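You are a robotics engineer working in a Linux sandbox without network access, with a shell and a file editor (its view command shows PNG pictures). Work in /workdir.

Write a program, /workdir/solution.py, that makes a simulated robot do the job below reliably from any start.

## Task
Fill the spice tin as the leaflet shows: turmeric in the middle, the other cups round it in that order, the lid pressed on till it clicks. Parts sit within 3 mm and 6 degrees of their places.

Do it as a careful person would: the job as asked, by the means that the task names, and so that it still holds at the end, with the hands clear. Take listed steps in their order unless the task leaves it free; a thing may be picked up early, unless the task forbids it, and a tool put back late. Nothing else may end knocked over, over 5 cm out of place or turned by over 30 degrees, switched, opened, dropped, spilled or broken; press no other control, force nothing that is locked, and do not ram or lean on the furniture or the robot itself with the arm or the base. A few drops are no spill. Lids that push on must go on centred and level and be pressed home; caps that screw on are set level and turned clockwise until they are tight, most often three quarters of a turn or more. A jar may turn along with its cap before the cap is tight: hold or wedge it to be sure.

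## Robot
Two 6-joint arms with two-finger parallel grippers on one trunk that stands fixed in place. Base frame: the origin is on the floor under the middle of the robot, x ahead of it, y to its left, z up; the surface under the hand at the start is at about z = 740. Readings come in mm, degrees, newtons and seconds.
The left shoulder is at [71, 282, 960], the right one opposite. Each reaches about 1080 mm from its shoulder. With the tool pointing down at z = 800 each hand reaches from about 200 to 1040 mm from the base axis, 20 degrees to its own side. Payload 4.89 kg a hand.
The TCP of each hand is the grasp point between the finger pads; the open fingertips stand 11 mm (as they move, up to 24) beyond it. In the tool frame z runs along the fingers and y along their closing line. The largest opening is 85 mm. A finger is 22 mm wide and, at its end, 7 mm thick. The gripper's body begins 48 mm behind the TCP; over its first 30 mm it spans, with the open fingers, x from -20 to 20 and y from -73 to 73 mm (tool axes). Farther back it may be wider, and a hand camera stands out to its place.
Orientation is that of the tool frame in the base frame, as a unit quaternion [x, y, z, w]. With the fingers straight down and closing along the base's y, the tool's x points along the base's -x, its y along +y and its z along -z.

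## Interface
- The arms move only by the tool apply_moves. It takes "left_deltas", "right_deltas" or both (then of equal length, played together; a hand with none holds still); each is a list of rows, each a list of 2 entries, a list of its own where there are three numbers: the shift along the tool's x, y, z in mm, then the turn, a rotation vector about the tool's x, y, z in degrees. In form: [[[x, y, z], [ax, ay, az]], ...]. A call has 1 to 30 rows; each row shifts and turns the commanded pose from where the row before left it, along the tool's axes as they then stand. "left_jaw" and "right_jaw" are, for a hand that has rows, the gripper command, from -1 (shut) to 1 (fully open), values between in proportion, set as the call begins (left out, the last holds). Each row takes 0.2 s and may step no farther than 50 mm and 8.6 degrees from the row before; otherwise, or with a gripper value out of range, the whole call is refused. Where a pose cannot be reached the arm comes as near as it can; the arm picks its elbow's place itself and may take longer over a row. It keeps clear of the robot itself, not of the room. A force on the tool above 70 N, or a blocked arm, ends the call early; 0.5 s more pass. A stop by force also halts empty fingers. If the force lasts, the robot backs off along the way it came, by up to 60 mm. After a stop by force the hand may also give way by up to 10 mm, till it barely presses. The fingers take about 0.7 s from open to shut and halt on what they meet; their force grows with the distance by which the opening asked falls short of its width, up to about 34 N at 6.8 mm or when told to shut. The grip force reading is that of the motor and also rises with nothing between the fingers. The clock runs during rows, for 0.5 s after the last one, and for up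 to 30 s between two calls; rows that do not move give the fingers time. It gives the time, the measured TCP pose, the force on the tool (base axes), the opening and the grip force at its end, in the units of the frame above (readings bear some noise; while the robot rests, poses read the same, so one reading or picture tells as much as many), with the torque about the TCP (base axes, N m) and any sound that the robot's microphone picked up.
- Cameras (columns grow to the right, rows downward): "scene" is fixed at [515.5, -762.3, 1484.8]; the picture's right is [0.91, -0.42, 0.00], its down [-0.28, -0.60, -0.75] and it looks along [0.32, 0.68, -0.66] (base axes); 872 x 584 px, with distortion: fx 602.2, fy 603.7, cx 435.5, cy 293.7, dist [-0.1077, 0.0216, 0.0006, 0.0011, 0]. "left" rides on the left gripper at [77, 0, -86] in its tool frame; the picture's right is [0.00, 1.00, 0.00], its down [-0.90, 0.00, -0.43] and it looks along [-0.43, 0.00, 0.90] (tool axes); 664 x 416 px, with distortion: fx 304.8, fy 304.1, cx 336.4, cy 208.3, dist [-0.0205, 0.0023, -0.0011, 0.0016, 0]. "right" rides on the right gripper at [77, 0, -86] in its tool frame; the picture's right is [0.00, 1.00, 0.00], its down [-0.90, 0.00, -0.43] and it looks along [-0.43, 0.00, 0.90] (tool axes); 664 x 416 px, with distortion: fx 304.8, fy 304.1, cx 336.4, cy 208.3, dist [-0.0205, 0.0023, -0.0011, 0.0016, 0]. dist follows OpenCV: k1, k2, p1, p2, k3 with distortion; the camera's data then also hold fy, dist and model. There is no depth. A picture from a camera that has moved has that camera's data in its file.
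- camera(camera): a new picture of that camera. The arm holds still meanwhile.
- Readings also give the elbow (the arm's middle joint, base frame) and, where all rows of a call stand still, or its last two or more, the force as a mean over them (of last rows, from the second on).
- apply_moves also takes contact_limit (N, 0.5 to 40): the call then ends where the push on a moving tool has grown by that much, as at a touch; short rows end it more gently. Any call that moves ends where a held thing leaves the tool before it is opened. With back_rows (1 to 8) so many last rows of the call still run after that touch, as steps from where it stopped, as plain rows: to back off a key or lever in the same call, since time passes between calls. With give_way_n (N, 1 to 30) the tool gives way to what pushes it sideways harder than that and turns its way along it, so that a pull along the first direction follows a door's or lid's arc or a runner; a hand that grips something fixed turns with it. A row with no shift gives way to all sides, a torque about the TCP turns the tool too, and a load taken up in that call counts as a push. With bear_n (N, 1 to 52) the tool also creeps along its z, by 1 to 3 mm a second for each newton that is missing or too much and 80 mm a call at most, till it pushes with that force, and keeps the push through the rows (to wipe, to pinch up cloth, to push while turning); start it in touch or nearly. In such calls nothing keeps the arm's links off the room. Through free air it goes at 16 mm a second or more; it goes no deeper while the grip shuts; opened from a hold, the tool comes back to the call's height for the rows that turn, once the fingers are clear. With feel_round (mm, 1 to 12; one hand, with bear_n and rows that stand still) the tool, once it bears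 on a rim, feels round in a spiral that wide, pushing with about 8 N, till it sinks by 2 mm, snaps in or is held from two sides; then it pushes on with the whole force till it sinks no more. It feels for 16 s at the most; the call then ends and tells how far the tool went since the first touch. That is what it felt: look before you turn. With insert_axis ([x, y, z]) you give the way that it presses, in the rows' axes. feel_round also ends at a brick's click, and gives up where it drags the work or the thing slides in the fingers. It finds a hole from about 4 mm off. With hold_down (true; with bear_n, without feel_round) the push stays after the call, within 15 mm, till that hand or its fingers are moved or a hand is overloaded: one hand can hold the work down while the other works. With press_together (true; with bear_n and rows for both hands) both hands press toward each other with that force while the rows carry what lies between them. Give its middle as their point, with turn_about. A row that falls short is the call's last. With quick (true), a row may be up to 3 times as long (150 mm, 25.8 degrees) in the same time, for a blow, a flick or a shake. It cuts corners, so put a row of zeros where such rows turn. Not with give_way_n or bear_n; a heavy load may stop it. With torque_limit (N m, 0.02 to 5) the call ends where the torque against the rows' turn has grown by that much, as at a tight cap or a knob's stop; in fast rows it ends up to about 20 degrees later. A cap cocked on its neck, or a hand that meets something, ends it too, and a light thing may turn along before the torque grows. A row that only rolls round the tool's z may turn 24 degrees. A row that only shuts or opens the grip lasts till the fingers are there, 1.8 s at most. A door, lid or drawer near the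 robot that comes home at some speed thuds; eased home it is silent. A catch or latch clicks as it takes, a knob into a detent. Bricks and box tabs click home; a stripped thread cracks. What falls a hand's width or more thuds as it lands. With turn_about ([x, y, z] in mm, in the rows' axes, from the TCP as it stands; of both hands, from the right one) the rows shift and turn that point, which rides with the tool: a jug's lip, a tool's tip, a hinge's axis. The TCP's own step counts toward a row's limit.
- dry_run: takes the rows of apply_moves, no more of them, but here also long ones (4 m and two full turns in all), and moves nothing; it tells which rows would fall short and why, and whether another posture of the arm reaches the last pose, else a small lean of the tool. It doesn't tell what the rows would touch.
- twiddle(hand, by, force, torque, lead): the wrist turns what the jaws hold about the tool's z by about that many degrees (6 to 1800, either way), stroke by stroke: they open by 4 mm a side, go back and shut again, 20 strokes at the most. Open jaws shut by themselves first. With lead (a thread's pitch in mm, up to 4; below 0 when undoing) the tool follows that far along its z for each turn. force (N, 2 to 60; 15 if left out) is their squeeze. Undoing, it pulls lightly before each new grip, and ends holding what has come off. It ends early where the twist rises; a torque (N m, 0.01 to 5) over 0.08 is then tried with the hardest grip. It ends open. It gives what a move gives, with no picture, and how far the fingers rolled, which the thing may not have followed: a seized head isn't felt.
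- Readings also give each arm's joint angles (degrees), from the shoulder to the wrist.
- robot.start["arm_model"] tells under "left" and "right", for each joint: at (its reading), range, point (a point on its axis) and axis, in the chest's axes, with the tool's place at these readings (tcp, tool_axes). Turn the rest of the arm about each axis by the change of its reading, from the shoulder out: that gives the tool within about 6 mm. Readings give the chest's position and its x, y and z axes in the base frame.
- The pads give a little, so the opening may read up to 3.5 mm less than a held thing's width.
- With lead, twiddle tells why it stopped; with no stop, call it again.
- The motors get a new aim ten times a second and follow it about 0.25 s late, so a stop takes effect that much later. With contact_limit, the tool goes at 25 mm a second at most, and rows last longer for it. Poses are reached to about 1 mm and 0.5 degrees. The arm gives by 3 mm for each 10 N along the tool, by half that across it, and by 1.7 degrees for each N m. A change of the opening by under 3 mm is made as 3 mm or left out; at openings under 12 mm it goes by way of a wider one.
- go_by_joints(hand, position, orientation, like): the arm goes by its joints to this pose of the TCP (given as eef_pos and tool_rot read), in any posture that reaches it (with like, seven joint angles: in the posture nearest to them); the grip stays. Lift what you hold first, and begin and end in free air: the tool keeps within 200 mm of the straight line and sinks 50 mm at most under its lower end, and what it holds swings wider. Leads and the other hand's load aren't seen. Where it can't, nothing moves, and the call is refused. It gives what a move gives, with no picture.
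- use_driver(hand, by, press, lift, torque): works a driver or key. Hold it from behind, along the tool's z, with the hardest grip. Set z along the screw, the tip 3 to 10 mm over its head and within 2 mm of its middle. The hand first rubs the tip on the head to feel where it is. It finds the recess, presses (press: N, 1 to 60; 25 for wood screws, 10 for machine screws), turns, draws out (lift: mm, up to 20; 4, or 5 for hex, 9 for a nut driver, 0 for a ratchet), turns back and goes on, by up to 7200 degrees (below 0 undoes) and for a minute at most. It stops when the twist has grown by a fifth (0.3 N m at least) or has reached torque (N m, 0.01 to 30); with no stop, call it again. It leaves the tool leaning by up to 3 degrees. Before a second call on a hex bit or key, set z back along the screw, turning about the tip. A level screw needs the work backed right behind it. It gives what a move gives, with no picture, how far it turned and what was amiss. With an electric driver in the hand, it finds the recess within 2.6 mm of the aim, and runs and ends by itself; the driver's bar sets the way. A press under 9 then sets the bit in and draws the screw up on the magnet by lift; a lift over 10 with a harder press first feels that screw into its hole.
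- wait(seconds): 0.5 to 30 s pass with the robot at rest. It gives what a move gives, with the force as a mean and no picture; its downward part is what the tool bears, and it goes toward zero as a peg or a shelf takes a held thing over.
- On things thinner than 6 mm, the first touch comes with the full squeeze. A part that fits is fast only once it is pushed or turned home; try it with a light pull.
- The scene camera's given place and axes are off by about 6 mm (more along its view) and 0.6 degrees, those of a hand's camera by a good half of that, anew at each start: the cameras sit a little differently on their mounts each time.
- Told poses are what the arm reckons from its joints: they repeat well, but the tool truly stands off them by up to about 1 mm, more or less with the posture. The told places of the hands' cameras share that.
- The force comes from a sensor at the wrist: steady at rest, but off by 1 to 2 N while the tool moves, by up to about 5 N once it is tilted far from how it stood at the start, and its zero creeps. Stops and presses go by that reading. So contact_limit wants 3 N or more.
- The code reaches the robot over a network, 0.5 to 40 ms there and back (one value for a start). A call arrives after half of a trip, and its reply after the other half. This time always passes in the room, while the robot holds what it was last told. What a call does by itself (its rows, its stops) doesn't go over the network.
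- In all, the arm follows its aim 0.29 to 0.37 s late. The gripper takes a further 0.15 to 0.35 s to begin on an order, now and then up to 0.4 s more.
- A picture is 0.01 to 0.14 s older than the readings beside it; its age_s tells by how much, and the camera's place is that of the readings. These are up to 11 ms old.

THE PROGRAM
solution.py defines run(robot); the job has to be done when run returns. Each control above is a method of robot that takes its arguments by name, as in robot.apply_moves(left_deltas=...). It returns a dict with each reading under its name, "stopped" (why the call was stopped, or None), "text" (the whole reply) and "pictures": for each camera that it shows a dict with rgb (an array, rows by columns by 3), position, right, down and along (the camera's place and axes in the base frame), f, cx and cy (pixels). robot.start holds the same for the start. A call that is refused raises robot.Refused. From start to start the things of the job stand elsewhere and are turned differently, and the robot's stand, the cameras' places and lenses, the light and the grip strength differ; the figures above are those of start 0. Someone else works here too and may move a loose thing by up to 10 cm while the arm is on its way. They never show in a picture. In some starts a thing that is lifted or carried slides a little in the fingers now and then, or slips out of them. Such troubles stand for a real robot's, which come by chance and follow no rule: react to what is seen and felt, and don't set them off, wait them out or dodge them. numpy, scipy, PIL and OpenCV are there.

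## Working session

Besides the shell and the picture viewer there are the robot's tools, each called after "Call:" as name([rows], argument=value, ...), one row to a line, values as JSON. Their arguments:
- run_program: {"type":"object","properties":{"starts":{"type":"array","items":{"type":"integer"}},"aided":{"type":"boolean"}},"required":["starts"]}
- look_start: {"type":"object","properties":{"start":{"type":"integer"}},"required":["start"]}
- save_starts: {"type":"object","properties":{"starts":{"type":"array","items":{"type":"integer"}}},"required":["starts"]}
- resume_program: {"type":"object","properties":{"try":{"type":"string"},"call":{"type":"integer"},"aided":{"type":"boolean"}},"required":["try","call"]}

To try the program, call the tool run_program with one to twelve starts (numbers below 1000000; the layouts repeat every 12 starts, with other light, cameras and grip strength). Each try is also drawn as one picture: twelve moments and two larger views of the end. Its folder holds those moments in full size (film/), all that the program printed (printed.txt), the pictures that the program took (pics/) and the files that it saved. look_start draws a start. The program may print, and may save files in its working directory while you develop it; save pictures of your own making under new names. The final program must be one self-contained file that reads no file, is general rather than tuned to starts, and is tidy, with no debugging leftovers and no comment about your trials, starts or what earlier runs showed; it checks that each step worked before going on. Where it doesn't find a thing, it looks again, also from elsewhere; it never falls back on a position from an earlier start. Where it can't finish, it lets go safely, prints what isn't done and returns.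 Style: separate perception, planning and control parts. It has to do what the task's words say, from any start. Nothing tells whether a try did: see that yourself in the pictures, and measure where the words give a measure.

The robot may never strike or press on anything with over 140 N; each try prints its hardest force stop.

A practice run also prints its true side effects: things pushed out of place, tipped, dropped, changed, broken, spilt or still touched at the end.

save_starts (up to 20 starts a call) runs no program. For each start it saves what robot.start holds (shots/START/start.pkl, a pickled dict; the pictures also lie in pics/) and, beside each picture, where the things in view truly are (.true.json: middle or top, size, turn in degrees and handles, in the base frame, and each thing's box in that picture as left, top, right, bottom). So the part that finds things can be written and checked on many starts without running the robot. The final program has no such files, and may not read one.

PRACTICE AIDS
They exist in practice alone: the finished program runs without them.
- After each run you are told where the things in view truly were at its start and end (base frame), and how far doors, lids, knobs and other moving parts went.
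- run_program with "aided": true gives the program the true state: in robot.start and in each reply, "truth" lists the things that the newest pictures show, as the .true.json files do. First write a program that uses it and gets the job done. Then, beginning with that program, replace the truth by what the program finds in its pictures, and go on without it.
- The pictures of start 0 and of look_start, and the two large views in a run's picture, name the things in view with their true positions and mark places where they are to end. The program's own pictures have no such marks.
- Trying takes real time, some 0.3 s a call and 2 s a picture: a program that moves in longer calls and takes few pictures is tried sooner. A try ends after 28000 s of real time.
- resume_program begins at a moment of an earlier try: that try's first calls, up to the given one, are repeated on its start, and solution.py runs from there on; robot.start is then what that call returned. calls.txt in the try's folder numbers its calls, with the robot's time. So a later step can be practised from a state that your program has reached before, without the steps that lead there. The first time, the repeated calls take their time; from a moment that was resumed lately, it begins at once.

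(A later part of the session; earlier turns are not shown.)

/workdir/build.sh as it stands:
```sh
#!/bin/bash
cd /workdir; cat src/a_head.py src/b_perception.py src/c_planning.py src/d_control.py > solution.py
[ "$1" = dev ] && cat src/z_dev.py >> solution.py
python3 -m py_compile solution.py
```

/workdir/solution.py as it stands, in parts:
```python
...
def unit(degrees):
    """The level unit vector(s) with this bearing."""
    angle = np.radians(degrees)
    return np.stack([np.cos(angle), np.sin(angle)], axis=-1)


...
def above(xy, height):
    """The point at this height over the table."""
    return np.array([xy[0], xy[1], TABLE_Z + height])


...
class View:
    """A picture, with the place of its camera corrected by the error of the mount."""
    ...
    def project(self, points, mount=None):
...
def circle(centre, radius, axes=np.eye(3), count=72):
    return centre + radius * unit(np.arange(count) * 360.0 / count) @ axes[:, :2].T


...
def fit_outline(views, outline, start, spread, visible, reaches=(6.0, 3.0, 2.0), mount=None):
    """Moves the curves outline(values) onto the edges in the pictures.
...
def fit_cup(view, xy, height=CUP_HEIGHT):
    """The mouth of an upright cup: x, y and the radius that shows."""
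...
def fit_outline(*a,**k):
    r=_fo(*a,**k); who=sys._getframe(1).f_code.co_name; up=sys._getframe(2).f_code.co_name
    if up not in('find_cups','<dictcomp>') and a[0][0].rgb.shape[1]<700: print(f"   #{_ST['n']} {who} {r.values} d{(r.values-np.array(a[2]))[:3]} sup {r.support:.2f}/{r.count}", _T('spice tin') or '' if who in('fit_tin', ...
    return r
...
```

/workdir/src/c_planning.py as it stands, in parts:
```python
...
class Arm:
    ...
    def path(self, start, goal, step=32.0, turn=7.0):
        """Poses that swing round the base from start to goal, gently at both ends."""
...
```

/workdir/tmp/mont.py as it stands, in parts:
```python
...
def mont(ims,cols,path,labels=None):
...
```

```bash
cd /workdir && ls runs/ runs/006_start1 | head -40 && grep -n "PLAN" runs/006_start1/printed.txt | cut -c1-230 && sed -n 155,215p runs/006_start1/printed.txt | cut -c1-190
```

```text
runs/:
002_start2
003_start1
004_start1
005_start1
006_start1

runs/006_start1:
calls.txt
film
film.png
log.pkl
pics
printed.txt
solution.py
8:#12 PLAN turmeric [689.87 254.35] Transfer(grip=Grip(hand='left', tilt=0.0, depth=15.0), pick_heading=np.float64(-4.0), place_heading=np.float64(-20.0), rest=None)
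69:#94 PLAN turmeric [688.15 257.97] Transfer(grip=Grip(hand='left', tilt=0.0, depth=15.0), pick_heading=np.float64(-4.0), place_heading=np.float64(-20.0), rest=None)
81:#116 PLAN chilli [1010.33  -78.82] Transfer(grip=Grip(hand='right', tilt=-25.0, depth=15.0), pick_heading=np.float64(-156.0), place_heading=np.float64(156.0), rest=None)
85:#129 PLAN chilli [979.2  -54.41] Transfer(grip=Grip(hand='right', tilt=22.0, depth=15.0), pick_heading=np.float64(12.0), place_heading=np.float64(16.0), rest=None)
97:#154 PLAN salt [791.77 316.19] Transfer(grip=Grip(hand='left', tilt=8.0, depth=15.0), pick_heading=np.float64(4.0), place_heading=np.float64(-68.0), rest=None)
101:#165 PLAN salt [791.36 309.82] Transfer(grip=Grip(hand='left', tilt=8.0, depth=15.0), pick_heading=np.float64(0.0), place_heading=np.float64(-68.0), rest=None)
104:#175 PLAN salt [791.37 308.79] Transfer(grip=Grip(hand='left', tilt=8.0, depth=15.0), pick_heading=np.float64(0.0), place_heading=np.float64(-68.0), rest=None)
153:#236 PLAN mustard [955.2  311.26] Transfer(grip=Grip(hand='left', tilt=0.0, depth=15.0), pick_heading=np.float64(0.0), place_heading=np.float64(-128.0), rest=None)
211:#312 PLAN mustard [956.25 315.14] Transfer(grip=Grip(hand='left', tilt=0.0, depth=15.0), pick_heading=np.float64(0.0), place_heading=np.float64(-128.0), rest=None)
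269:#388 PLAN mustard [956.31 319.69] Transfer(grip=Grip(hand='left', tilt=0.0, depth=15.0), pick_heading=np.float64(4.0), place_heading=np.float64(-128.0), rest=None)
273:#400 PLAN mustard [945.44 279.5 ] Transfer(grip=Grip(hand='left', tilt=0.0, depth=15.0), pick_heading=np.float64(0.0), place_heading=np.float64(-128.0), rest=None)
277:#412 PLAN mustard [887.43 143.88] Transfer(grip=Grip(hand='left', tilt=0.0, depth=15.0), pick_heading=np.float64(-8.0), place_heading=np.float64(-128.0), rest=None)
326:#474 PLAN lentil [951.98 117.68] Transfer(grip=Grip(hand='left', tilt=-15.0, depth=15.0), pick_heading=np.float64(112.0), place_heading=np.float64(176.0), rest=None)
335:#496 PLAN fennel [849.25 404.21] Transfer(grip=Grip(hand='left', tilt=0.0, depth=15.0), pick_heading=np.float64(8.0), place_heading=np.float64(104.0), rest=None)
393:#572 PLAN fennel [850.89 409.24] Transfer(grip=Grip(hand='left', tilt=0.0, depth=15.0), pick_heading=np.float64(8.0), place_heading=np.float64(104.0), rest=None)
451:#647 PLAN fennel [849.56 429.32] Transfer(grip=Grip(hand='left', tilt=0.0, depth=15.0), pick_heading=np.float64(12.0), place_heading=np.float64(104.0), rest=None)
460:#667 PLAN cumin [774.4  158.68] Transfer(grip=Grip(hand='left', tilt=0.0, depth=9.0), pick_heading=np.float64(-28.0), place_heading=np.float64(60.0), rest=None)
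517:#742 PLAN cumin [773.36 160.64] Transfer(grip=Grip(hand='left', tilt=0.0, depth=9.0), pick_heading=np.float64(-28.0), place_heading=np.float64(64.0), rest=None)
521:#753 PLAN cumin [775.26 164.52] Transfer(grip=Grip(hand='left', tilt=0.0, depth=9.0), pick_heading=np.float64(-20.0), place_heading=np.float64(64.0), rest=None)
533:#777 PLAN lid [ 908.02 -335.02] Transfer(grip=Grip(hand='right', tilt=0.0, depth=15.0), pick_heading=np.float64(-4.0), place_heading=np.float64(20.0), rest=None)
   #245 fit_held_cup [-1.72  0.96  1.41 -0.44] d[-1.72  0.96  1.41] sup 0.90/65 
   #245 fit_tin [800.15   1.82   1.93] d[-0.02 -0.6   0.  ] sup 0.73/305 ([800.0, 3.0, 764.0], 0, -87.0)
   #248 fit_held_cup [-0.09  0.15 -0.41  0.29] d[-0.09  0.15 -0.41] sup 0.86/62 
   #248 fit_tin [800.22   1.7    2.  ] d[ 0.07 -0.11  0.07] sup 0.67/237 ([800.0, 3.0, 764.0], 0, -87.0)
   #250 lowered foot [771.73 -51.52 744.59] met False
   #252 fit_held_cup [-0.04 -0.17  0.35 -0.14] d[-0.04 -0.17  0.35] sup 0.83/60 
   #252 fit_tin [800.08   1.93   2.08] d[-0.14  0.23  0.07] sup 0.66/228 ([800.0, 3.0, 764.0], 0, -87.0)
   #254 lowered foot [771.52 -51.21 744.34] met False
   #256 fit_held_cup [ 0.27  0.33 -0.26  0.02] d[ 0.27  0.33 -0.26] sup 0.85/61 
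   #256 fit_tin [800.39   1.93   2.04] d[ 0.32  0.   -0.04] sup 0.64/225 ([800.0, 3.0, 764.0], 0, -87.0)
   #258 lowered foot [771.64 -52.35 744.51] met False
   #260 fit_held_cup [-0.34 -0.29  0.02  0.09] d[-0.34 -0.29  0.02] sup 0.81/58 
   #260 fit_tin [800.12   1.7    2.02] d[-0.27 -0.23 -0.02] sup 0.66/236 ([800.0, 3.0, 764.0], 0, -87.0)
   #262 left [772.4, -49.6, 800.7] F[-1.2, -1.5, -0.5] w47.2 ['stopped in row 5 (left the force on the tool changed by as much as w']
   #262 lowered foot [772.17 -50.48 755.69] met True
   #264 fit_held_cup [ 0.53 -0.04 -0.04 -0.04] d[ 0.53 -0.04 -0.04] sup 0.85/61 
   #264 fit_tin [800.16   1.91   1.97] d[ 0.04  0.21 -0.05] sup 0.63/228 ([800.0, 3.0, 764.0], 0, -87.0)
   #266 left [773.3, -51.3, 801.5] F[-1.1, -0.4, 0.0] w47.2 ['stopped in row 7 (left the force on the tool changed by as much as w']
   #266 lowered foot [773.23 -51.72 756.53] met True
   #268 fit_held_cup [ 0.16  0.41 -0.14  0.08] d[ 0.16  0.41 -0.14] sup 0.86/62 
   #268 fit_tin [800.46   1.98   2.03] d[0.3  0.06 0.07] sup 0.65/231 ([800.0, 3.0, 764.0], 0, -87.0)
   #270 lowered foot [771.61 -50.64 744.87] met False
   #272 fit_held_cup [-0.32 -0.28  0.14 -0.21] d[-0.32 -0.28  0.14] sup 0.83/60 
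   #272 fit_tin [800.13   2.03   1.92] d[-0.33  0.05 -0.11] sup 0.67/233 ([800.0, 3.0, 764.0], 0, -87.0)
   #274 left [770.5, -52.0, 802.6] F[0.2, 0.4, 0.6] w47.2 ['stopped in row 5 (left the force on the tool changed by as much as w']
   #274 lowered foot [770.47 -52.65 757.62] met True
   #276 fit_held_cup [-0.11  0.03  0.18 -0.24] d[-0.11  0.03  0.18] sup 0.90/65 
   #276 fit_tin [800.28   1.81   1.98] d[ 0.15 -0.22  0.06] sup 0.73/268 ([800.0, 3.0, 764.0], 0, -87.0)
   #278 left [773.5, -52.7, 803.1] F[-0.6, 0.0, 0.8] w47.2 ['stopped in row 6 (left the force on the tool changed by as much as w']
   #278 lowered foot [773.29 -53.5  757.94] met True
   #280 fit_held_cup [-0.22 -0.18 -0.11  0.14] d[-0.22 -0.18 -0.11] sup 0.86/62 
   #280 fit_tin [800.07   1.81   1.94] d[-0.22 -0.   -0.04] sup 0.66/242 ([800.0, 3.0, 764.0], 0, -87.0)
   #282 left [774.3, -51.7, 802.7] F[-1.0, 0.0, 0.5] w47.2 ['stopped in row 6 (left the force on the tool changed by as much as w']
   #282 lowered foot [773.84 -52.61 757.65] met True
   #284 fit_held_cup [ 0.37  0.41 -0.33  0.14] d[ 0.37  0.41 -0.33] sup 0.85/61 
   #284 fit_tin [800.15   2.15   1.94] d[ 0.09  0.34 -0.  ] sup 0.65/238 ([800.0, 3.0, 764.0], 0, -87.0)
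   #286 left [774.7, -50.7, 802.7] F[-1.2, -1.0, 0.8] w47.2 ['stopped in row 6 (left the force on the tool changed by as much as w']
   #286 lowered foot [774.84 -51.5  757.99] met True
   #288 fit_held_cup [ 0.01 -0.37  0.24  0.14] d[ 0.01 -0.37  0.24] sup 0.88/63 
   #288 fit_tin [800.28   1.96   1.97] d[ 0.12 -0.19  0.03] sup 0.64/231 ([800.0, 3.0, 764.0], 0, -87.0)
   #290 left [773.1, -49.0, 801.9] F[-0.1, -1.5, 0.6] w47.2 ['stopped in row 7 (left the force on the tool changed by as much as w']
   #290 lowered foot [773.01 -49.49 756.95] met True
   #292 fit_held_cup [-0.12  0.34  0.11 -0.11] d[-0.12  0.34  0.11] sup 0.88/63 
   #292 fit_tin [800.4    1.89   1.98] d[ 0.13 -0.07  0.01] sup 0.70/257 ([800.0, 3.0, 764.0], 0, -87.0)
   #294 left [771.7, -48.8, 802.2] F[0.2, -2.7, 0.9] w47.2 ['stopped in row 7 (left the force on the tool changed by as much as w']
   #294 lowered foot [771.88 -49.7  757.14] met True
   #296 fit_held_cup [-0.1  -0.44 -0.27 -0.02] d[-0.1  -0.44 -0.27] sup 0.85/61 
   #296 fit_tin [799.99   1.84   1.98] d[-0.41 -0.05  0.  ] sup 0.66/243 ([800.0, 3.0, 764.0], 0, -87.0)
   #298 left [770.3, -48.9, 802.4] F[-0.2, -1.0, -1.1] w47.2 ['stopped in row 8 (left the force on the tool changed by as much as w']
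   #298 lowered foot [770.02 -49.53 757.6 ] met True
   #300 fit_held_cup [0.13 0.26 0.23 0.02] d[0.13 0.26 0.23] sup 0.85/61 
   #300 fit_tin [799.97   1.99   1.83] d[-0.02  0.14 -0.15] sup 0.67/247 ([800.0, 3.0, 764.0], 0, -88.0)
   #302 lowered foot [770.35 -50.76 744.58] met False
   #306 fit_held_cup [ 1.11 -1.08 -0.26 -2.06] d[ 1.11 -1.08 -0.26] sup 0.88/63 
   #307 left [955.4, 312.2, 785.0] F[-0.5, -0.6, 0.4] w47.2 ['stopped in row 14 (lef: the force on the tool changed by as much as ']
mustard: the mustard doesn't go into its place
#312 PLAN mustard [956.25 315.14] Transfer(grip=Grip(hand='left', tilt=0.0, depth=15.0), pick_heading=np.float64(0.0), place_heading=np.float64(-128.0), rest=None)
   #318 fit_cup [953.6  310.41  23.37] d[-0.67 -0.76  0.37] sup 0.75/54 
   #321 fit_held_cup [-2.98  1.29  1.92 -0.41] d[-2.98  1.29  1.92] sup 0.96/69 
   #321 fit_tin [799.87   1.97   1.59] d[-0.11 -0.02 -0.24] sup 0.75/316 ([800.0, 3.0, 764.0], 0, -88.0)
   #324 fit_held_cup [-0.08 -0.06  0.46  0.71] d[-0.08 -0.06  0.46] sup 0.89/64 
```

```bash
cd /workdir && grep -E "lowered|PLAN|^[a-z]" runs/006_start1/printed.txt | sed -n '1,200p' | awk '/PLAN/{print substr($0,1,30); next} /lowered/{printf "%s %s %s %s %s %s| ", $1,$4,$5,$6,$7,$8; next} {print "\n" $0}' | cut -c1-900; sed -n 335,350p runs/006_start1/printed.txt | cut -c1-170
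```

```text
#12 PLAN turmeric [689.87 254.
#32 [800.03 3.63 743.79] met False| #36 [800.48 4.15 744.09] met False| #40 [801.39 3.7 743.97] met False| #44 [799.05 4.29 744.1 ] met| #48 [799.04 4.63 744.3 ] met| #52 [799.06 3.81 744.02] met False| #56 [800.24 3.62 755.78] met True| #60 [800.66 5.5 755.73] met True| #64 [799.1 6.31 756.12] met True| #68 [797.08 8.69 758.22] met True| #72 [795.75 6.16 757.69] met True| #76 [796.49 5.6 755.93] met True| #80 [797.91 3.13 756.94] met True| #84 [800. 3.51 757.05] met True| 
turmeric: the turmeric doesn't go into its place
#94 PLAN turmeric [688.15 257.
#107 [798.41 5.14 744.07] met False| #110 [798.36 4.94 744.04] met True| #116 PLAN chilli [1010.33  -78

chilli: the cup has left the fingers
#129 PLAN chilli [979.2  -54.4
#144 [858.71 8.95 745.32] met False| #148 [858.83 8.19 745.51] met True| #154 PLAN salt [791.77 316.19]

salt: the cup has left the fingers
#165 PLAN salt [791.36 309.82]

salt: what the fingers hold doesn't look like the salt
#175 PLAN salt [791.37 308.79]
#189 [830.76 -46.69 754.38] met True| #193 [830.62 -45.63 754.78] met True| #197 [830.8 -46.49 754.66] met True| #201 [829.96 -43.94 756.81] met True| #205 [832.12 -45.44 755.15] met True| #209 [828.57 -46.7 756.47] met True| #213 [831.99 -50.1 753.48] met True| #217 [834.38 -48.53 753.93] met True| #221 [835.16 -48. 753.5 ] met| #225 [833.81 -46.31 752.6 ] met| #229 [830.01 -44.58 751.47] met True| #236 PLAN mustard [955.2  311.
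#250 [771.73 -51.52 744.59] met False| #254 [771.52 -51.21 744.34] met False| #258 [771.64 -52.35 744.51] met False| #262 [772.17 -50.48 755.69] met True| #266 [773.23 -51.72 756.53] met True| #270 [771.61 -50.64 744.87] met False| #274 [770.47 -52.65 757.62] met True| #278 [773.29 -53.5 757.94] met True| #282 [773.84 -52.61 757.65] met True| #286 [774.84 -51.5 757.99] met True| #290 [773.01 -49.49 756.95] met True| #294 [771.88 -49.7 757.14] met True| #298 [770.02 -49.53 757.6 ] met| #302 [770.35 -50.76 744.58] met False| 
mustard: the mustard doesn't go into its place
#312 PLAN mustard [956.25 315.
#326 [770.95 -50.91 743.51] met False| #330 [771.51 -51.38 743.3 ] met| #334 [771.03 -51.2 743.62] met False| #338 [771.24 -51.05 754.44] met True| #342 [772.32 -52.39 755.77] met True| #346 [769.95 -51.12 743.45] met False| #350 [769.86 -52.04 743.23] met False| #354 [771.33 -52.54 755.92] met True| #358 [771.86 -51.52 755.85] met True| #362 [774.41 -49.87 757.95] met True| #366 [773.42 -46.88 758.09] met True| #370 [770.33 -48.33 757.02] met True| #374 [769.21 -49.14 756.15] met True| #378 [768.15 -50.39 756.19] met True| 
mustard: the mustard doesn't go into its place
#388 PLAN mustard [956.31 319.

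mustard: the cup has left the fingers
#400 PLAN mustard [945.44 279.

mustard: the cup has left the fingers
#412 PLAN mustard [887.43 143.
#425 [770.41 -49.89 744.64] met False| #428 [770.4 -50.04 744.51] met False| #432 [769.57 -50.53 744.56] met False| #436 [771.38 -49.57 756.97] met True| #440 [771.41 -50.54 756.72] met True| #444 [769.78 -48.71 744.23] met False| #448 [769.67 -51.2 756.92] met True| #452 [771.11 -51.81 757.1 ] met| #456 [772.83 -51.2 757.85] met True| #460 [773.12 -50.26 758.2 ] met| #464 [771.68 -48.3 757.67] met True| #468 [770.15 -48.87 744.45] met True| #474 PLAN lentil [951.98 117.6
#489 [738.8 2.05 745.11] met True| #496 PLAN fennel [849.25 404.2
#510 [768.22 54.83 743.34] met False| #514 [767.76 54.61 743.29] met False| #518 [766.79 55.18 743.24] met False| #522 [768.65 53.15 756.64] met True| #526 [767. 53.98 743.08] met False| #530 [767.94 54.56 755.41] met True| #534 [766.85 56.22 755.53] met True| #538 [765.96 55.39 743.34] met False| #542 [765.92 54.53 755.25] met True| #546 [766.26 52.83 755.87] met True| #550 [767.49 50.55 757.92] met True| #554 [769.25 52.92 757.22] met True| #558 [768.99 54.83 756.38] met True| #562 [767.25 55.62 754.38] met True| 
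fennel: the fennel doesn't go into its place
#572 PLAN fennel [850.89 409.2
#586 [767.32 54.62 743.4 ] met| #590 [767.4 54.33 754.6 ] met| #594 [767.17 55.58 743.1 ] met| #598 [767.31 53.32 755.64] met True| #602 [766.15 54.29 743.23] met False| #606 [768.28 54.68 755.76] met True| #610 [766.7 55.94 742.75] met False| #614 [765.67 55.13 743.19] met False| #618 [765.53 54.09 754.77] met True| #622 [765.67 53.09 756.15] met True| #626 [766.99 50.29 758.05] met True| #630 [768.82 51.88 757.98] met True| #634 [770.51 53.88 757.7 ] met| #638 [767.06 55.42 756.19] met True| 
fennel: the cup didn't come to stand on the table
#647 PLAN fennel [849.56 429.3
#661 [766.25 53.66 744.75] met True| #667 PLAN cumin [774.4  158.68
#681 [826.2 55.75 744.14] met False| #684 [825.9 56.2 744.37] met False| #688 [827.19 56.33 744.61] met False| #692 [826.91 55.49 744.1 ] met| #696 [825.63 56.67 744.41] met False| #700 [827. 55.57 756.68] met True| #704 [826.42 57.99 757.05] met True| #708 [825.81 57.91 744.39] met False| #712 [823.9 56.87 756.03] met True| #716 [823.01 55.51 757.51] met True| #720 [824.67 55.12 756.98] met True| #724 [825.85 54.48 757.33] met True| #728 [826.95 55.58 757.64] met True| #732 [826.79 57.2 756.74] met True| 
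cumin: the cumin doesn't go into its place
#742 PLAN cumin [773.36 160.64

cumin: the cup has left the fingers
#753 PLAN cumin [775.26 164.52
#767 [824.65 55.9 745.03] met False| #771 [824.59 56.66 744.88] met True| #777 PLAN lid [ 908.02 -335.02
#791 [797.91 4.17 778.96] met False| #795 [797.47 3.59 779.65] met False| #799 [798.25 3.86 779.38] met True| 
#496 PLAN fennel [849.25 404.21] Transfer(grip=Grip(hand='left', tilt=0.0, depth=15.0), pick_heading=np.float64(8.0), place_heading=np.float64(104.0), rest=None)
   #502 fit_cup [848.02 397.11  23.45] d[ 0.21 -1.63  0.45] sup 0.82/59 
   #505 fit_held_cup [-0.83  0.95  1.02  0.5 ] d[-0.83  0.95  1.02] sup 0.86/62 
   #505 fit_tin [798.49   2.86   0.99] d[-0.43 -0.42 -0.1 ] sup 0.80/336 ([800.0, 4.0, 764.0], 0, -88.0)
   #508 fit_held_cup [-0.46 -0.06  0.73 -0.25] d[-0.46 -0.06  0.73] sup 0.88/63 
   #508 fit_tin [798.68   2.89   0.89] d[ 0.19  0.03 -0.1 ] sup 0.74/274 ([800.0, 4.0, 764.0], 0, -88.0)
   #510 lowered foot [768.22  54.83 743.34] met False
   #512 fit_held_cup [-0.07  0.22  0.16 -0.06] d[-0.07  0.22  0.16] sup 0.88/63 
   #512 fit_tin [798.59   2.92   0.89] d[-0.09  0.04 -0.01] sup 0.71/250 ([800.0, 4.0, 764.0], 0, -88.0)
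   #514 lowered foot [767.76  54.61 743.29] met False
   #516 fit_held_cup [-0.12  0.14 -0.05 -0.17] d[-0.12  0.14 -0.05] sup 0.94/68 
   #516 fit_tin [798.46   2.82   0.9 ] d[-0.12 -0.1   0.01] sup 0.74/261 ([800.0, 4.0, 764.0], 0, -88.0)
   #518 lowered foot [766.79  55.18 743.24] met False
   #520 fit_held_cup [ 0.23 -0.17 -0.1   0.2 ] d[ 0.23 -0.17 -0.1 ] sup 0.85/61 
   #520 fit_tin [798.65   2.82   0.91] d[0.18 0.   0.02] sup 0.69/250 ([800.0, 4.0, 764.0], 0, -88.0)
   #522 left [769.1, 51.9, 801.8] F[-1.9, 1.4, 0.8] w47.2 ['stopped in row 6 (left the force on the tool changed by as much as w']
```

View /workdir/runs/006_start1/film.png

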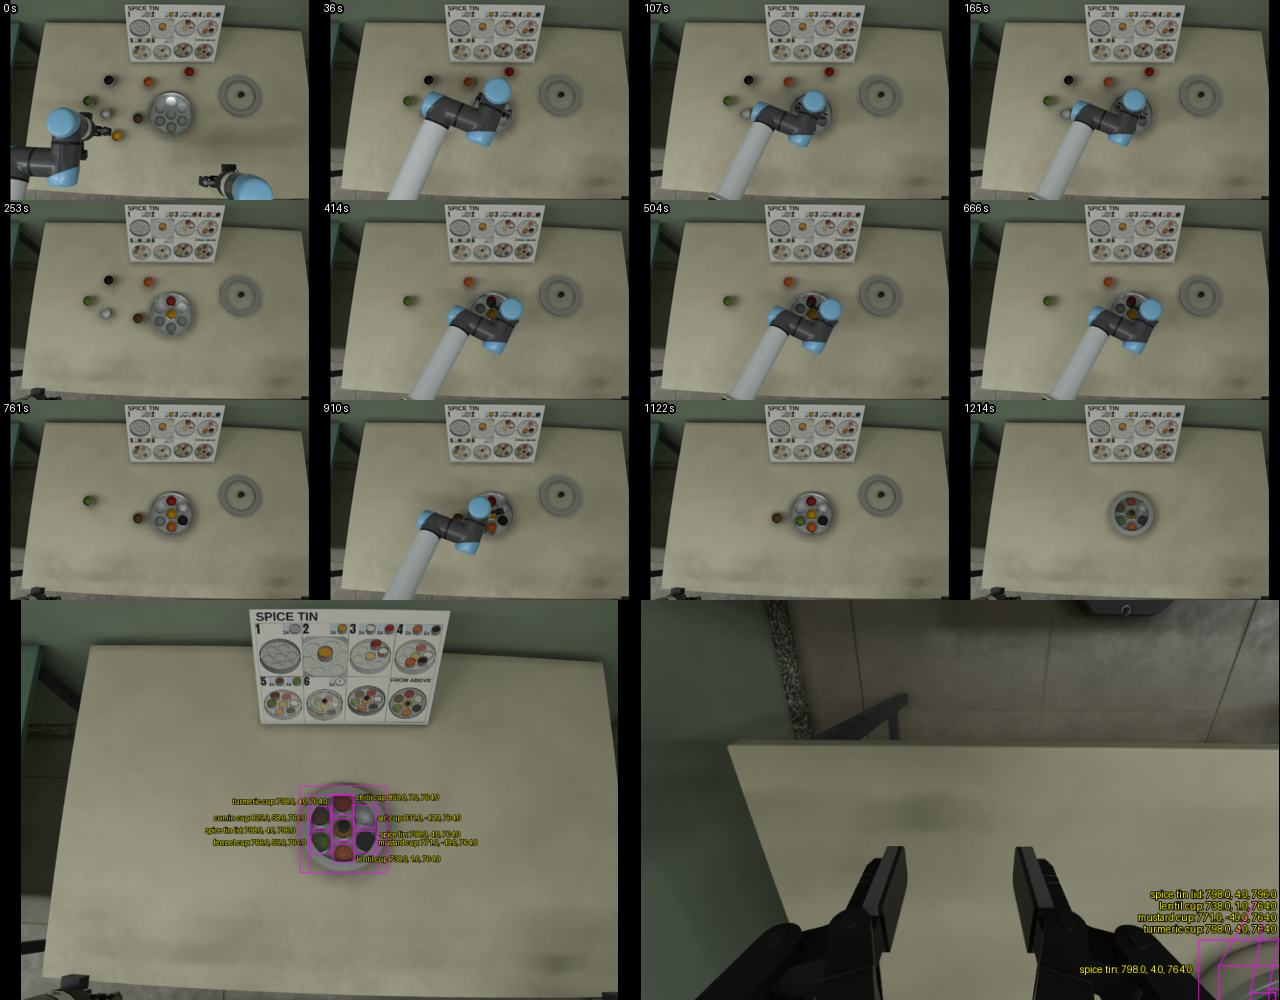

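```bash
cd /workdir && ls runs/006_start1/pics | head -12; ls runs/006_start1/pics | wc -l; cat tmp/mont.py; python3 - <<'E'
import pickle
L=pickle.load(open('runs/006_start1/log.pkl','rb'))
print(len(L)); 
for i,l in enumerate(L[:60]): print(i,l['n'],l['cam'],l['who'][-3:],l['part'])
print(L[5]['truth'][:2])
E
head -20 runs/006_start1/calls.txt
```

```text
000_left.json
000_left.png
000_right.json
000_right.png
000_scene.json
000_scene.png
004_scene.json
004_scene.png
007_right.json
007_right.png
009_right.json
009_right.png
432
import sys,pickle,cv2,numpy as np
def mont(ims,cols,path,labels=None):
    h=max(i.shape[0] for i in ims); w=max(i.shape[1] for i in ims)
    rows=(len(ims)+cols-1)//cols
    M=np.zeros((rows*h,cols*w,3),np.uint8)
    for k,i in enumerate(ims):
        i=i.copy()
        if labels: cv2.putText(i,str(labels[k]),(5,18),0,0.55,(0,255,255),1,cv2.LINE_AA)
        M[k//cols*h:k//cols*h+i.shape[0],k%cols*w:k%cols*w+i.shape[1]]=i
    cv2.imwrite(path,M)
213
0 3 scene ['survey', 'views_of_table', 'scene_view'] None
1 5 right ['prepare', 'calibrate', 'look'] None
2 7 right ['prepare', 'calibrate', 'look'] None
3 9 right ['prepare', 'calibrate', 'look'] None
4 11 scene ['prepare', 'align_scene', 'scene_view'] None
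5 12 scene ['survey', 'views_of_table', 'scene_view'] None
6 14 left ['bring', 'calibrate', 'look'] None
7 16 left ['bring', 'calibrate', 'look'] None
8 18 left ['bring', 'calibrate', 'look'] None
9 20 left ['bring', 'pick', 'look'] None
10 24 left ['pick', 'first_hold', 'look'] None
11 27 left ['over_tin', 'sight_held', 'look'] cup
12 30 left ['let_in', 'sight_held', 'look'] cup
13 34 left ['let_in', 'sight_held', 'look'] cup
14 38 left ['let_in', 'sight_held', 'look'] cup
15 42 left ['let_in', 'sight_held', 'look'] cup
16 46 left ['let_in', 'sight_held', 'look'] cup
17 50 left ['let_in', 'sight_held', 'look'] cup
18 54 left ['let_in', 'sight_held', 'look'] cup
19 58 left ['let_in', 'sight_held', 'look'] cup
20 62 left ['let_in', 'sight_held', 'look'] cup
21 66 left ['let_in', 'sight_held', 'look'] cup
22 70 left ['let_in', 'sight_held', 'look'] cup
23 74 left ['let_in', 'sight_held', 'look'] cup
24 78 left ['let_in', 'sight_held', 'look'] cup
25 82 left ['let_in', 'sight_held', 'look'] cup
26 88 left ['set_down', 'sight_held', 'look'] cup
27 94 scene ['survey', 'views_of_table', 'scene_view'] None
28 96 left ['bring', 'pick', 'look'] None
29 100 left ['pick', 'first_hold', 'look'] None
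30 103 left ['over_tin', 'sight_held', 'look'] cup
31 106 left ['let_in', 'sight_held', 'look'] cup
32 109 left ['let_in', 'sight_held', 'look'] cup
33 114 left ['bring', 'seat_cup', 'look'] None
34 116 scene ['survey', 'views_of_table', 'scene_view'] None
35 119 right ['bring', 'pick', 'look'] None
36 123 right ['pick', 'first_hold', 'look'] None
37 129 scene ['survey', 'views_of_table', 'scene_view'] None
38 132 right ['bring', 'pick', 'look'] None
39 136 right ['pick', 'first_hold', 'look'] None
40 139 right ['over_tin', 'sight_held', 'look'] cup
41 142 right ['let_in', 'sight_held', 'look'] cup
42 146 right ['let_in', 'sight_held', 'look'] cup
43 152 right ['bring', 'seat_cup', 'look'] None
44 154 scene ['survey', 'views_of_table', 'scene_view'] None
45 156 left ['bring', 'pick', 'look'] None
46 160 left ['pick', 'first_hold', 'look'] None
47 165 scene ['survey', 'views_of_table', 'scene_view'] None
48 167 left ['bring', 'pick', 'look'] None
49 171 left ['pick', 'first_hold', 'look'] None
50 175 scene ['survey', 'views_of_table', 'scene_view'] None
51 177 left ['bring', 'pick', 'look'] None
52 181 left ['pick', 'first_hold', 'look'] None
53 184 left ['over_tin', 'sight_held', 'look'] cup
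54 187 left ['let_in', 'sight_held', 'look'] cup
55 191 left ['let_in', 'sight_held', 'look'] cup
56 195 left ['let_in', 'sight_held', 'look'] cup
57 199 left ['let_in', 'sight_held', 'look'] cup
58 203 left ['let_in', 'sight_held', 'look'] cup
59 207 left ['let_in', 'sight_held', 'look'] cup
[{'name': 'spice tin', 'centre': [801.0, 5.0, 764.0], 'size': [196.0, 196.0, 49.0], 'yaw': -88.0, 'tilt': 0, 'foot_top_z': [740.0, 789.0]}, {'name': 'turmeric cup', 'centre': [691.0, 251.0, 759.0], 'size': [48.0, 48.0, 38.0], 'yaw': -127.0, 'tilt': 0, 'foot_top_z': [740.0, 778.0]}]
1 3.5 s apply_moves
2 7.6 s apply_moves
3 7.6 s camera
4 13.8 s apply_moves
5 13.8 s camera
6 17.2 s apply_moves
7 17.2 s camera
8 22.6 s apply_moves
9 22.6 s camera
10 28.8 s apply_moves
11 28.8 s camera
12 28.9 s camera
13 36.0 s apply_moves
14 36.0 s camera
15 39.5 s apply_moves
16 39.5 s camera
17 44.8 s apply_moves
18 44.8 s camera
19 49.1 s apply_moves
20 49.1 s camera
```

```bash
cd /workdir && cat > tmp/runlog.py <<'E'
import pickle,glob,os,sys,json,numpy as np,cv2
sys.path.insert(0,'/workdir'); sys.path.insert(0,'/workdir/tmp')
from mont import mont
def load(run):
    d=glob.glob(f'/workdir/runs/{run}*')[0]
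    L=pickle.load(open(d+'/log.pkl','rb'))
    P=sorted(p for p in glob.glob(d+'/pics/*.png') if not os.path.basename(p).startswith('000_'))
    P.sort(key=lambda p:int(os.path.basename(p).split('_')[0]))
    if len(P)!=len(L): print('count differs',len(P),len(L))
    for l,p in zip(L,P[len(P)-len(L):]): l['path']=p; l['run']=d
    return L
def pic(l):
    p=dict(l['pic']); p['rgb']=cv2.imread(l['path'])[...,::-1].copy(); return p
def truth(l): return {t['name']:t for t in (l['truth'] or [])}
E
python3 - <<'E'
import sys; sys.path.insert(0,'tmp')
from runlog import *
L=load('006')
idx=[10,11,12,49,52,53]
ims=[cv2.resize(cv2.imread(L[i]['path'])[60:330,170:500],None,fx=2,fy=2,interpolation=cv2.INTER_CUBIC) for i in idx]
mont(ims,3,'tmp/a.png',[f"{i} {L[i]['who'][-2]}" for i in idx])
E
```

```text
(no output)
```

View /workdir/tmp/a.png

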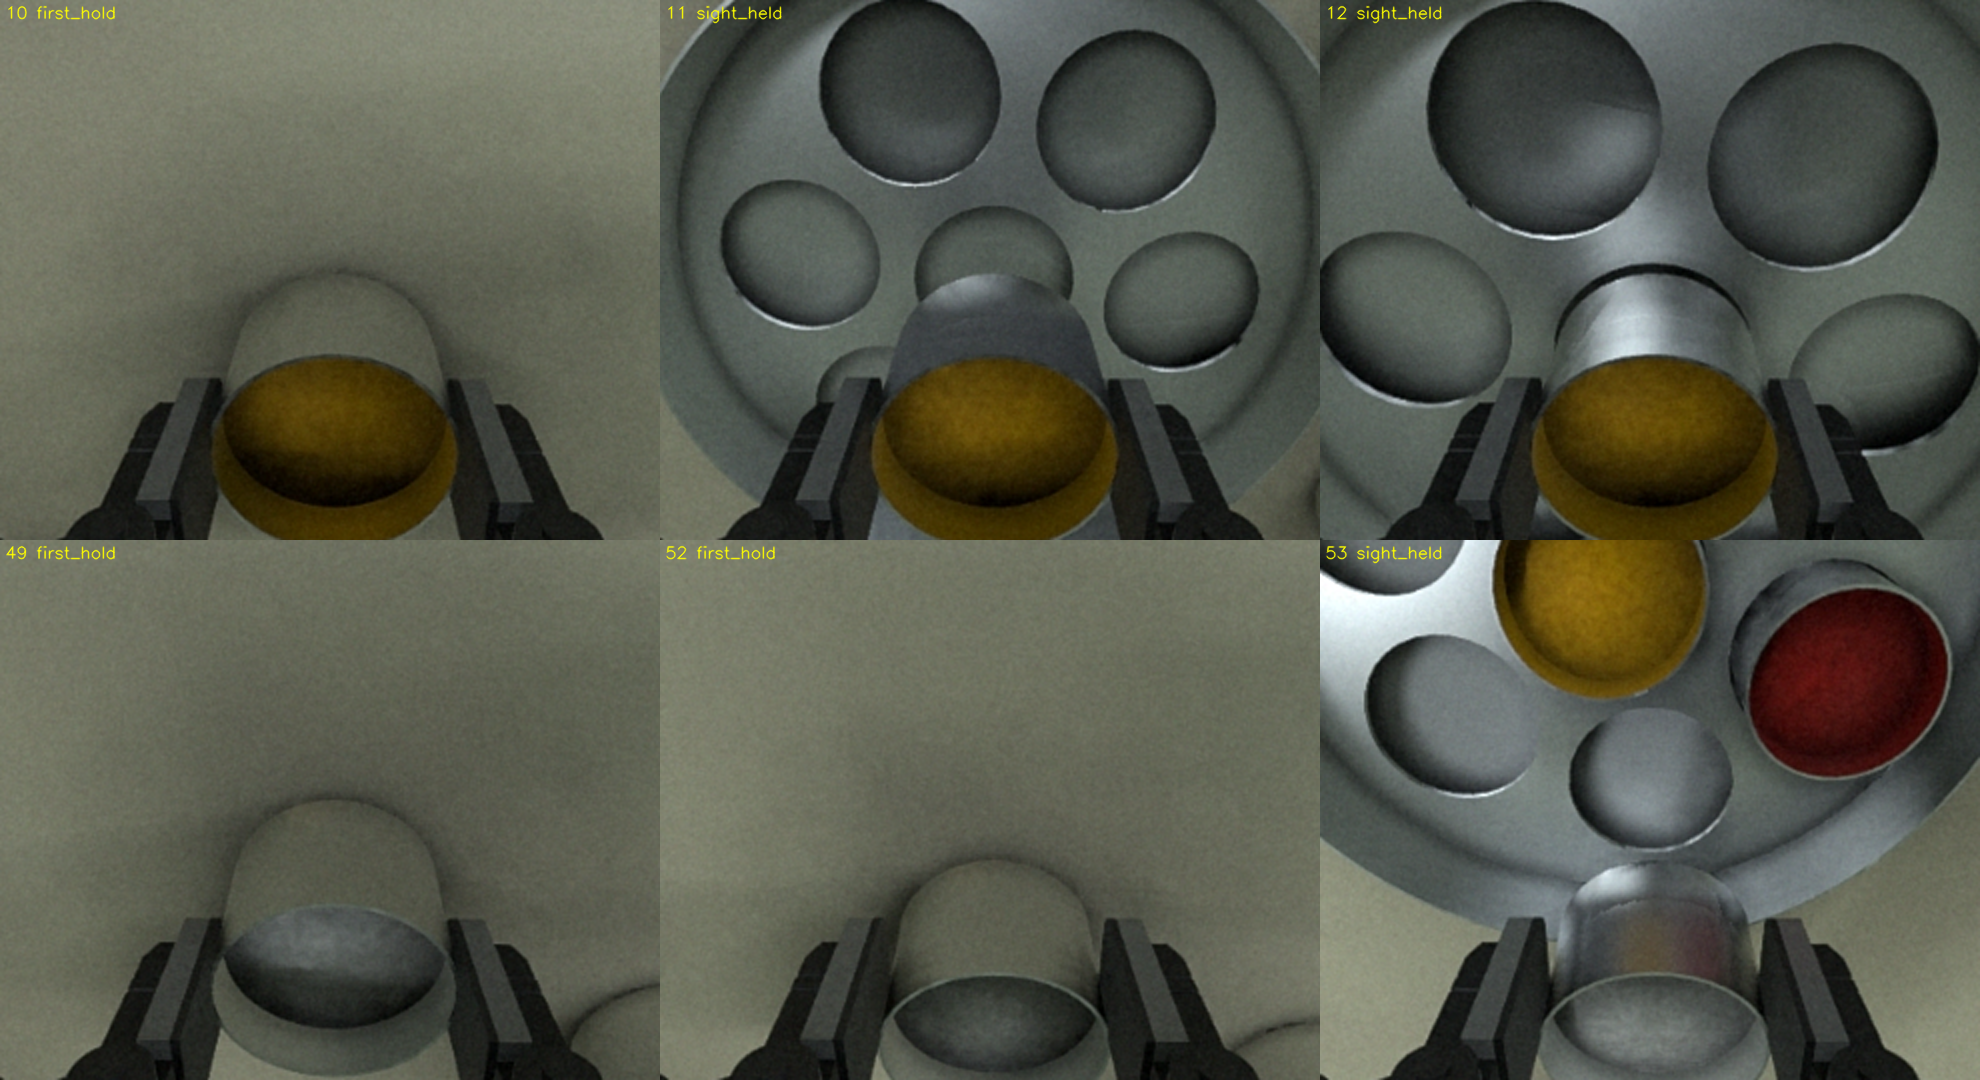

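```bash
cd /workdir && ./build.sh && cp solution.py tmp/sol.py && cat > tmp/h1.py <<'E'
import sys; sys.path.insert(0,'/workdir/tmp')
from runlog import *
import sol as S
np.set_printoptions(precision=2,suppress=True,linewidth=200)
L=load('006')
def view(l): return S.View(pic(l),l['mount'],l['table'])
def draw(im,v,pts,col,x0,y0,k):
    for u in v.project(pts).reshape(-1,2):
        cv2.circle(im,(int(round(((u[0]-x0+.5)*k-.5)*16)),int(round(((u[1]-y0+.5)*k-.5)*16))),16,col,-1,cv2.LINE_AA,4)
ims=[];lab=[]
for i,l in enumerate(L):
    if l['who'][-2]=='first_hold' and len(ims)<40:
        v=view(l); pos,ax=l['tool']
        tip=pos+ax[:,2]*14
        T=[t for t in l['truth'] if 'cup' in t['name'] and np.hypot(*(np.array(t['centre'][:2])-tip[:2]))<25]
        if not T: continue
        xy=np.array(T[0]['centre'][:2],float)
        def outl(x): return np.stack([S.circle(S.above(x,38),x[2]),S.circle(S.above(x,x[3]),23),S.circle(S.above(x,0),x[4])])
        d=v.position[:2]-xy; d/=np.linalg.norm(d); c=S.unit(np.arange(72)*5.)@d
        vis=np.stack([np.ones(72,bool),c<-0.35,c>0.45])
        f=S.fit_cup(v,xy)
        g=S.fit_outline([v],outl,[*f.values[:2],23.5,29,24],np.array([3,3,1,5,1.]),lambda v,x:vis,(6,3,2))
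        print(i,T[0]['name'],xy,f.values,round(f.support,2),g.values,round(g.support,2), ax.T@(S.above(g.values,0)-pos))
        x0,y0,k=250,170,4
        im=cv2.resize(cv2.imread(l['path'])[y0:y0+190,x0:x0+165],None,fx=k,fy=k,interpolation=cv2.INTER_CUBIC)
        im=np.clip(im*1.6,0,255).astype(np.uint8)
        draw(im,v,outl(g.values)[vis][::2],(255,0,255),x0,y0,k)
        ims.append(im); lab.append(f"{i} {T[0]['name']}")
mont([ims[i] for i in (0,2,5,7,11,12)],3,'tmp/a.png',[lab[i] for i in (0,2,5,7,11,12)])
E
python3 tmp/h1.py
```

```text
10 turmeric cup [691. 251.] [690.28 249.7   23.55] 0.89 [690.27 249.75  23.55  26.63  23.38] 0.84 [ 0.47 -0.9  43.4 ]
29 turmeric cup [689. 254.] [688.27 253.2   23.49] 0.9 [688.27 253.27  23.48  26.63  23.76] 0.86 [ 0.1  -0.96 43.7 ]
36 chilli cup [1009.  -78.] [1008.5   -79.83   23.27] 0.9 [1008.49  -79.87   23.29   24.99   22.16] 0.84 [-13.12   0.97  41.4 ]
39 chilli cup [977. -54.] [977.01 -53.95  22.82] 0.94 [977.07 -53.91  22.81  26.04  22.13] 0.88 [11.89  0.05 42.45]
46 salt cup [792. 313.] [791.58 311.6   23.43] 0.92 [791.6  311.65  23.42  25.8   22.98] 0.93 [ 4.47 -1.04 44.72]
49 salt cup [791. 306.] [790.83 305.14  23.47] 0.92 [790.88 305.24  23.5   25.73  23.04] 0.9 [ 4.75 -0.66 44.17]
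52 salt cup [791. 306.] [790.85 304.65  23.61] 0.9 [790.88 304.76  23.64  25.78  22.89] 0.93 [-11.68  -1.52  46.58]
68 mustard cup [954. 307.] [952.82 306.35  23.05] 0.76 [952.83 306.36  23.04  26.58  22.8 ] 0.65 [ 0.88 -0.96 43.9 ]
87 mustard cup [955. 311.] [954.02 310.5   23.04] 0.78 [953.62 310.41  23.39  28.68  22.33] 0.63 [ 0.21 -1.04 43.91]
106 mustard cup [955. 316.] [954.15 315.35  23.07] 0.85 [954.15 315.35  23.07  27.87  22.81] 0.7 [-0.06 -1.11 44.09]
109 mustard cup [944. 276.] [943.54 274.91  23.05] 0.85 [943.54 274.9   23.06  31.05  22.88] 0.64 [-0.07 -0.81 43.8 ]
112 mustard cup [886. 141.] [885.24 140.39  23.02] 0.89 [885.26 140.38  23.02  30.45  22.7 ] 0.7 [-0.54 -0.75 44.2 ]
129 lentil cup [950. 116.] [949.71 116.08  23.08] 0.86 [949.74 116.1   23.08  26.15  23.49] 0.9 [-7.46  0.33 42.83]
135 fennel cup [849. 398.] [848.41 397.2   23.2 ] 0.76 [848.05 397.16  23.45  26.54  22.38] 0.82 [ 0.   -0.86 43.4 ]
154 fennel cup [851. 404.] [849.77 402.78  23.18] 0.78 [849.36 402.81  23.48  26.6   22.48] 0.83 [-0.1  -0.89 43.7 ]
173 fennel cup [849. 423.] [848.55 422.06  23.58] 0.83 [848.57 422.09  23.56  26.67  22.51] 0.9 [-0.5  -0.99 43.6 ]
179 cumin cup [774. 157.] [773.61 155.64  23.1 ] 0.79 [773.64 155.64  23.09  26.38  23.24] 0.79 [-0.5 -1.  49.3]
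198 cumin cup [773. 158.] [771.96 156.93  23.08] 0.86 [771.98 156.94  23.08  26.32  22.97] 0.8 [-0.31 -0.63 49.7 ]
201 cumin cup [775. 162.] [774.35 161.16  23.05] 0.88 [774.38 161.18  23.04  26.17  23.1 ] 0.86 [-0.11 -0.86 49.5 ]
```

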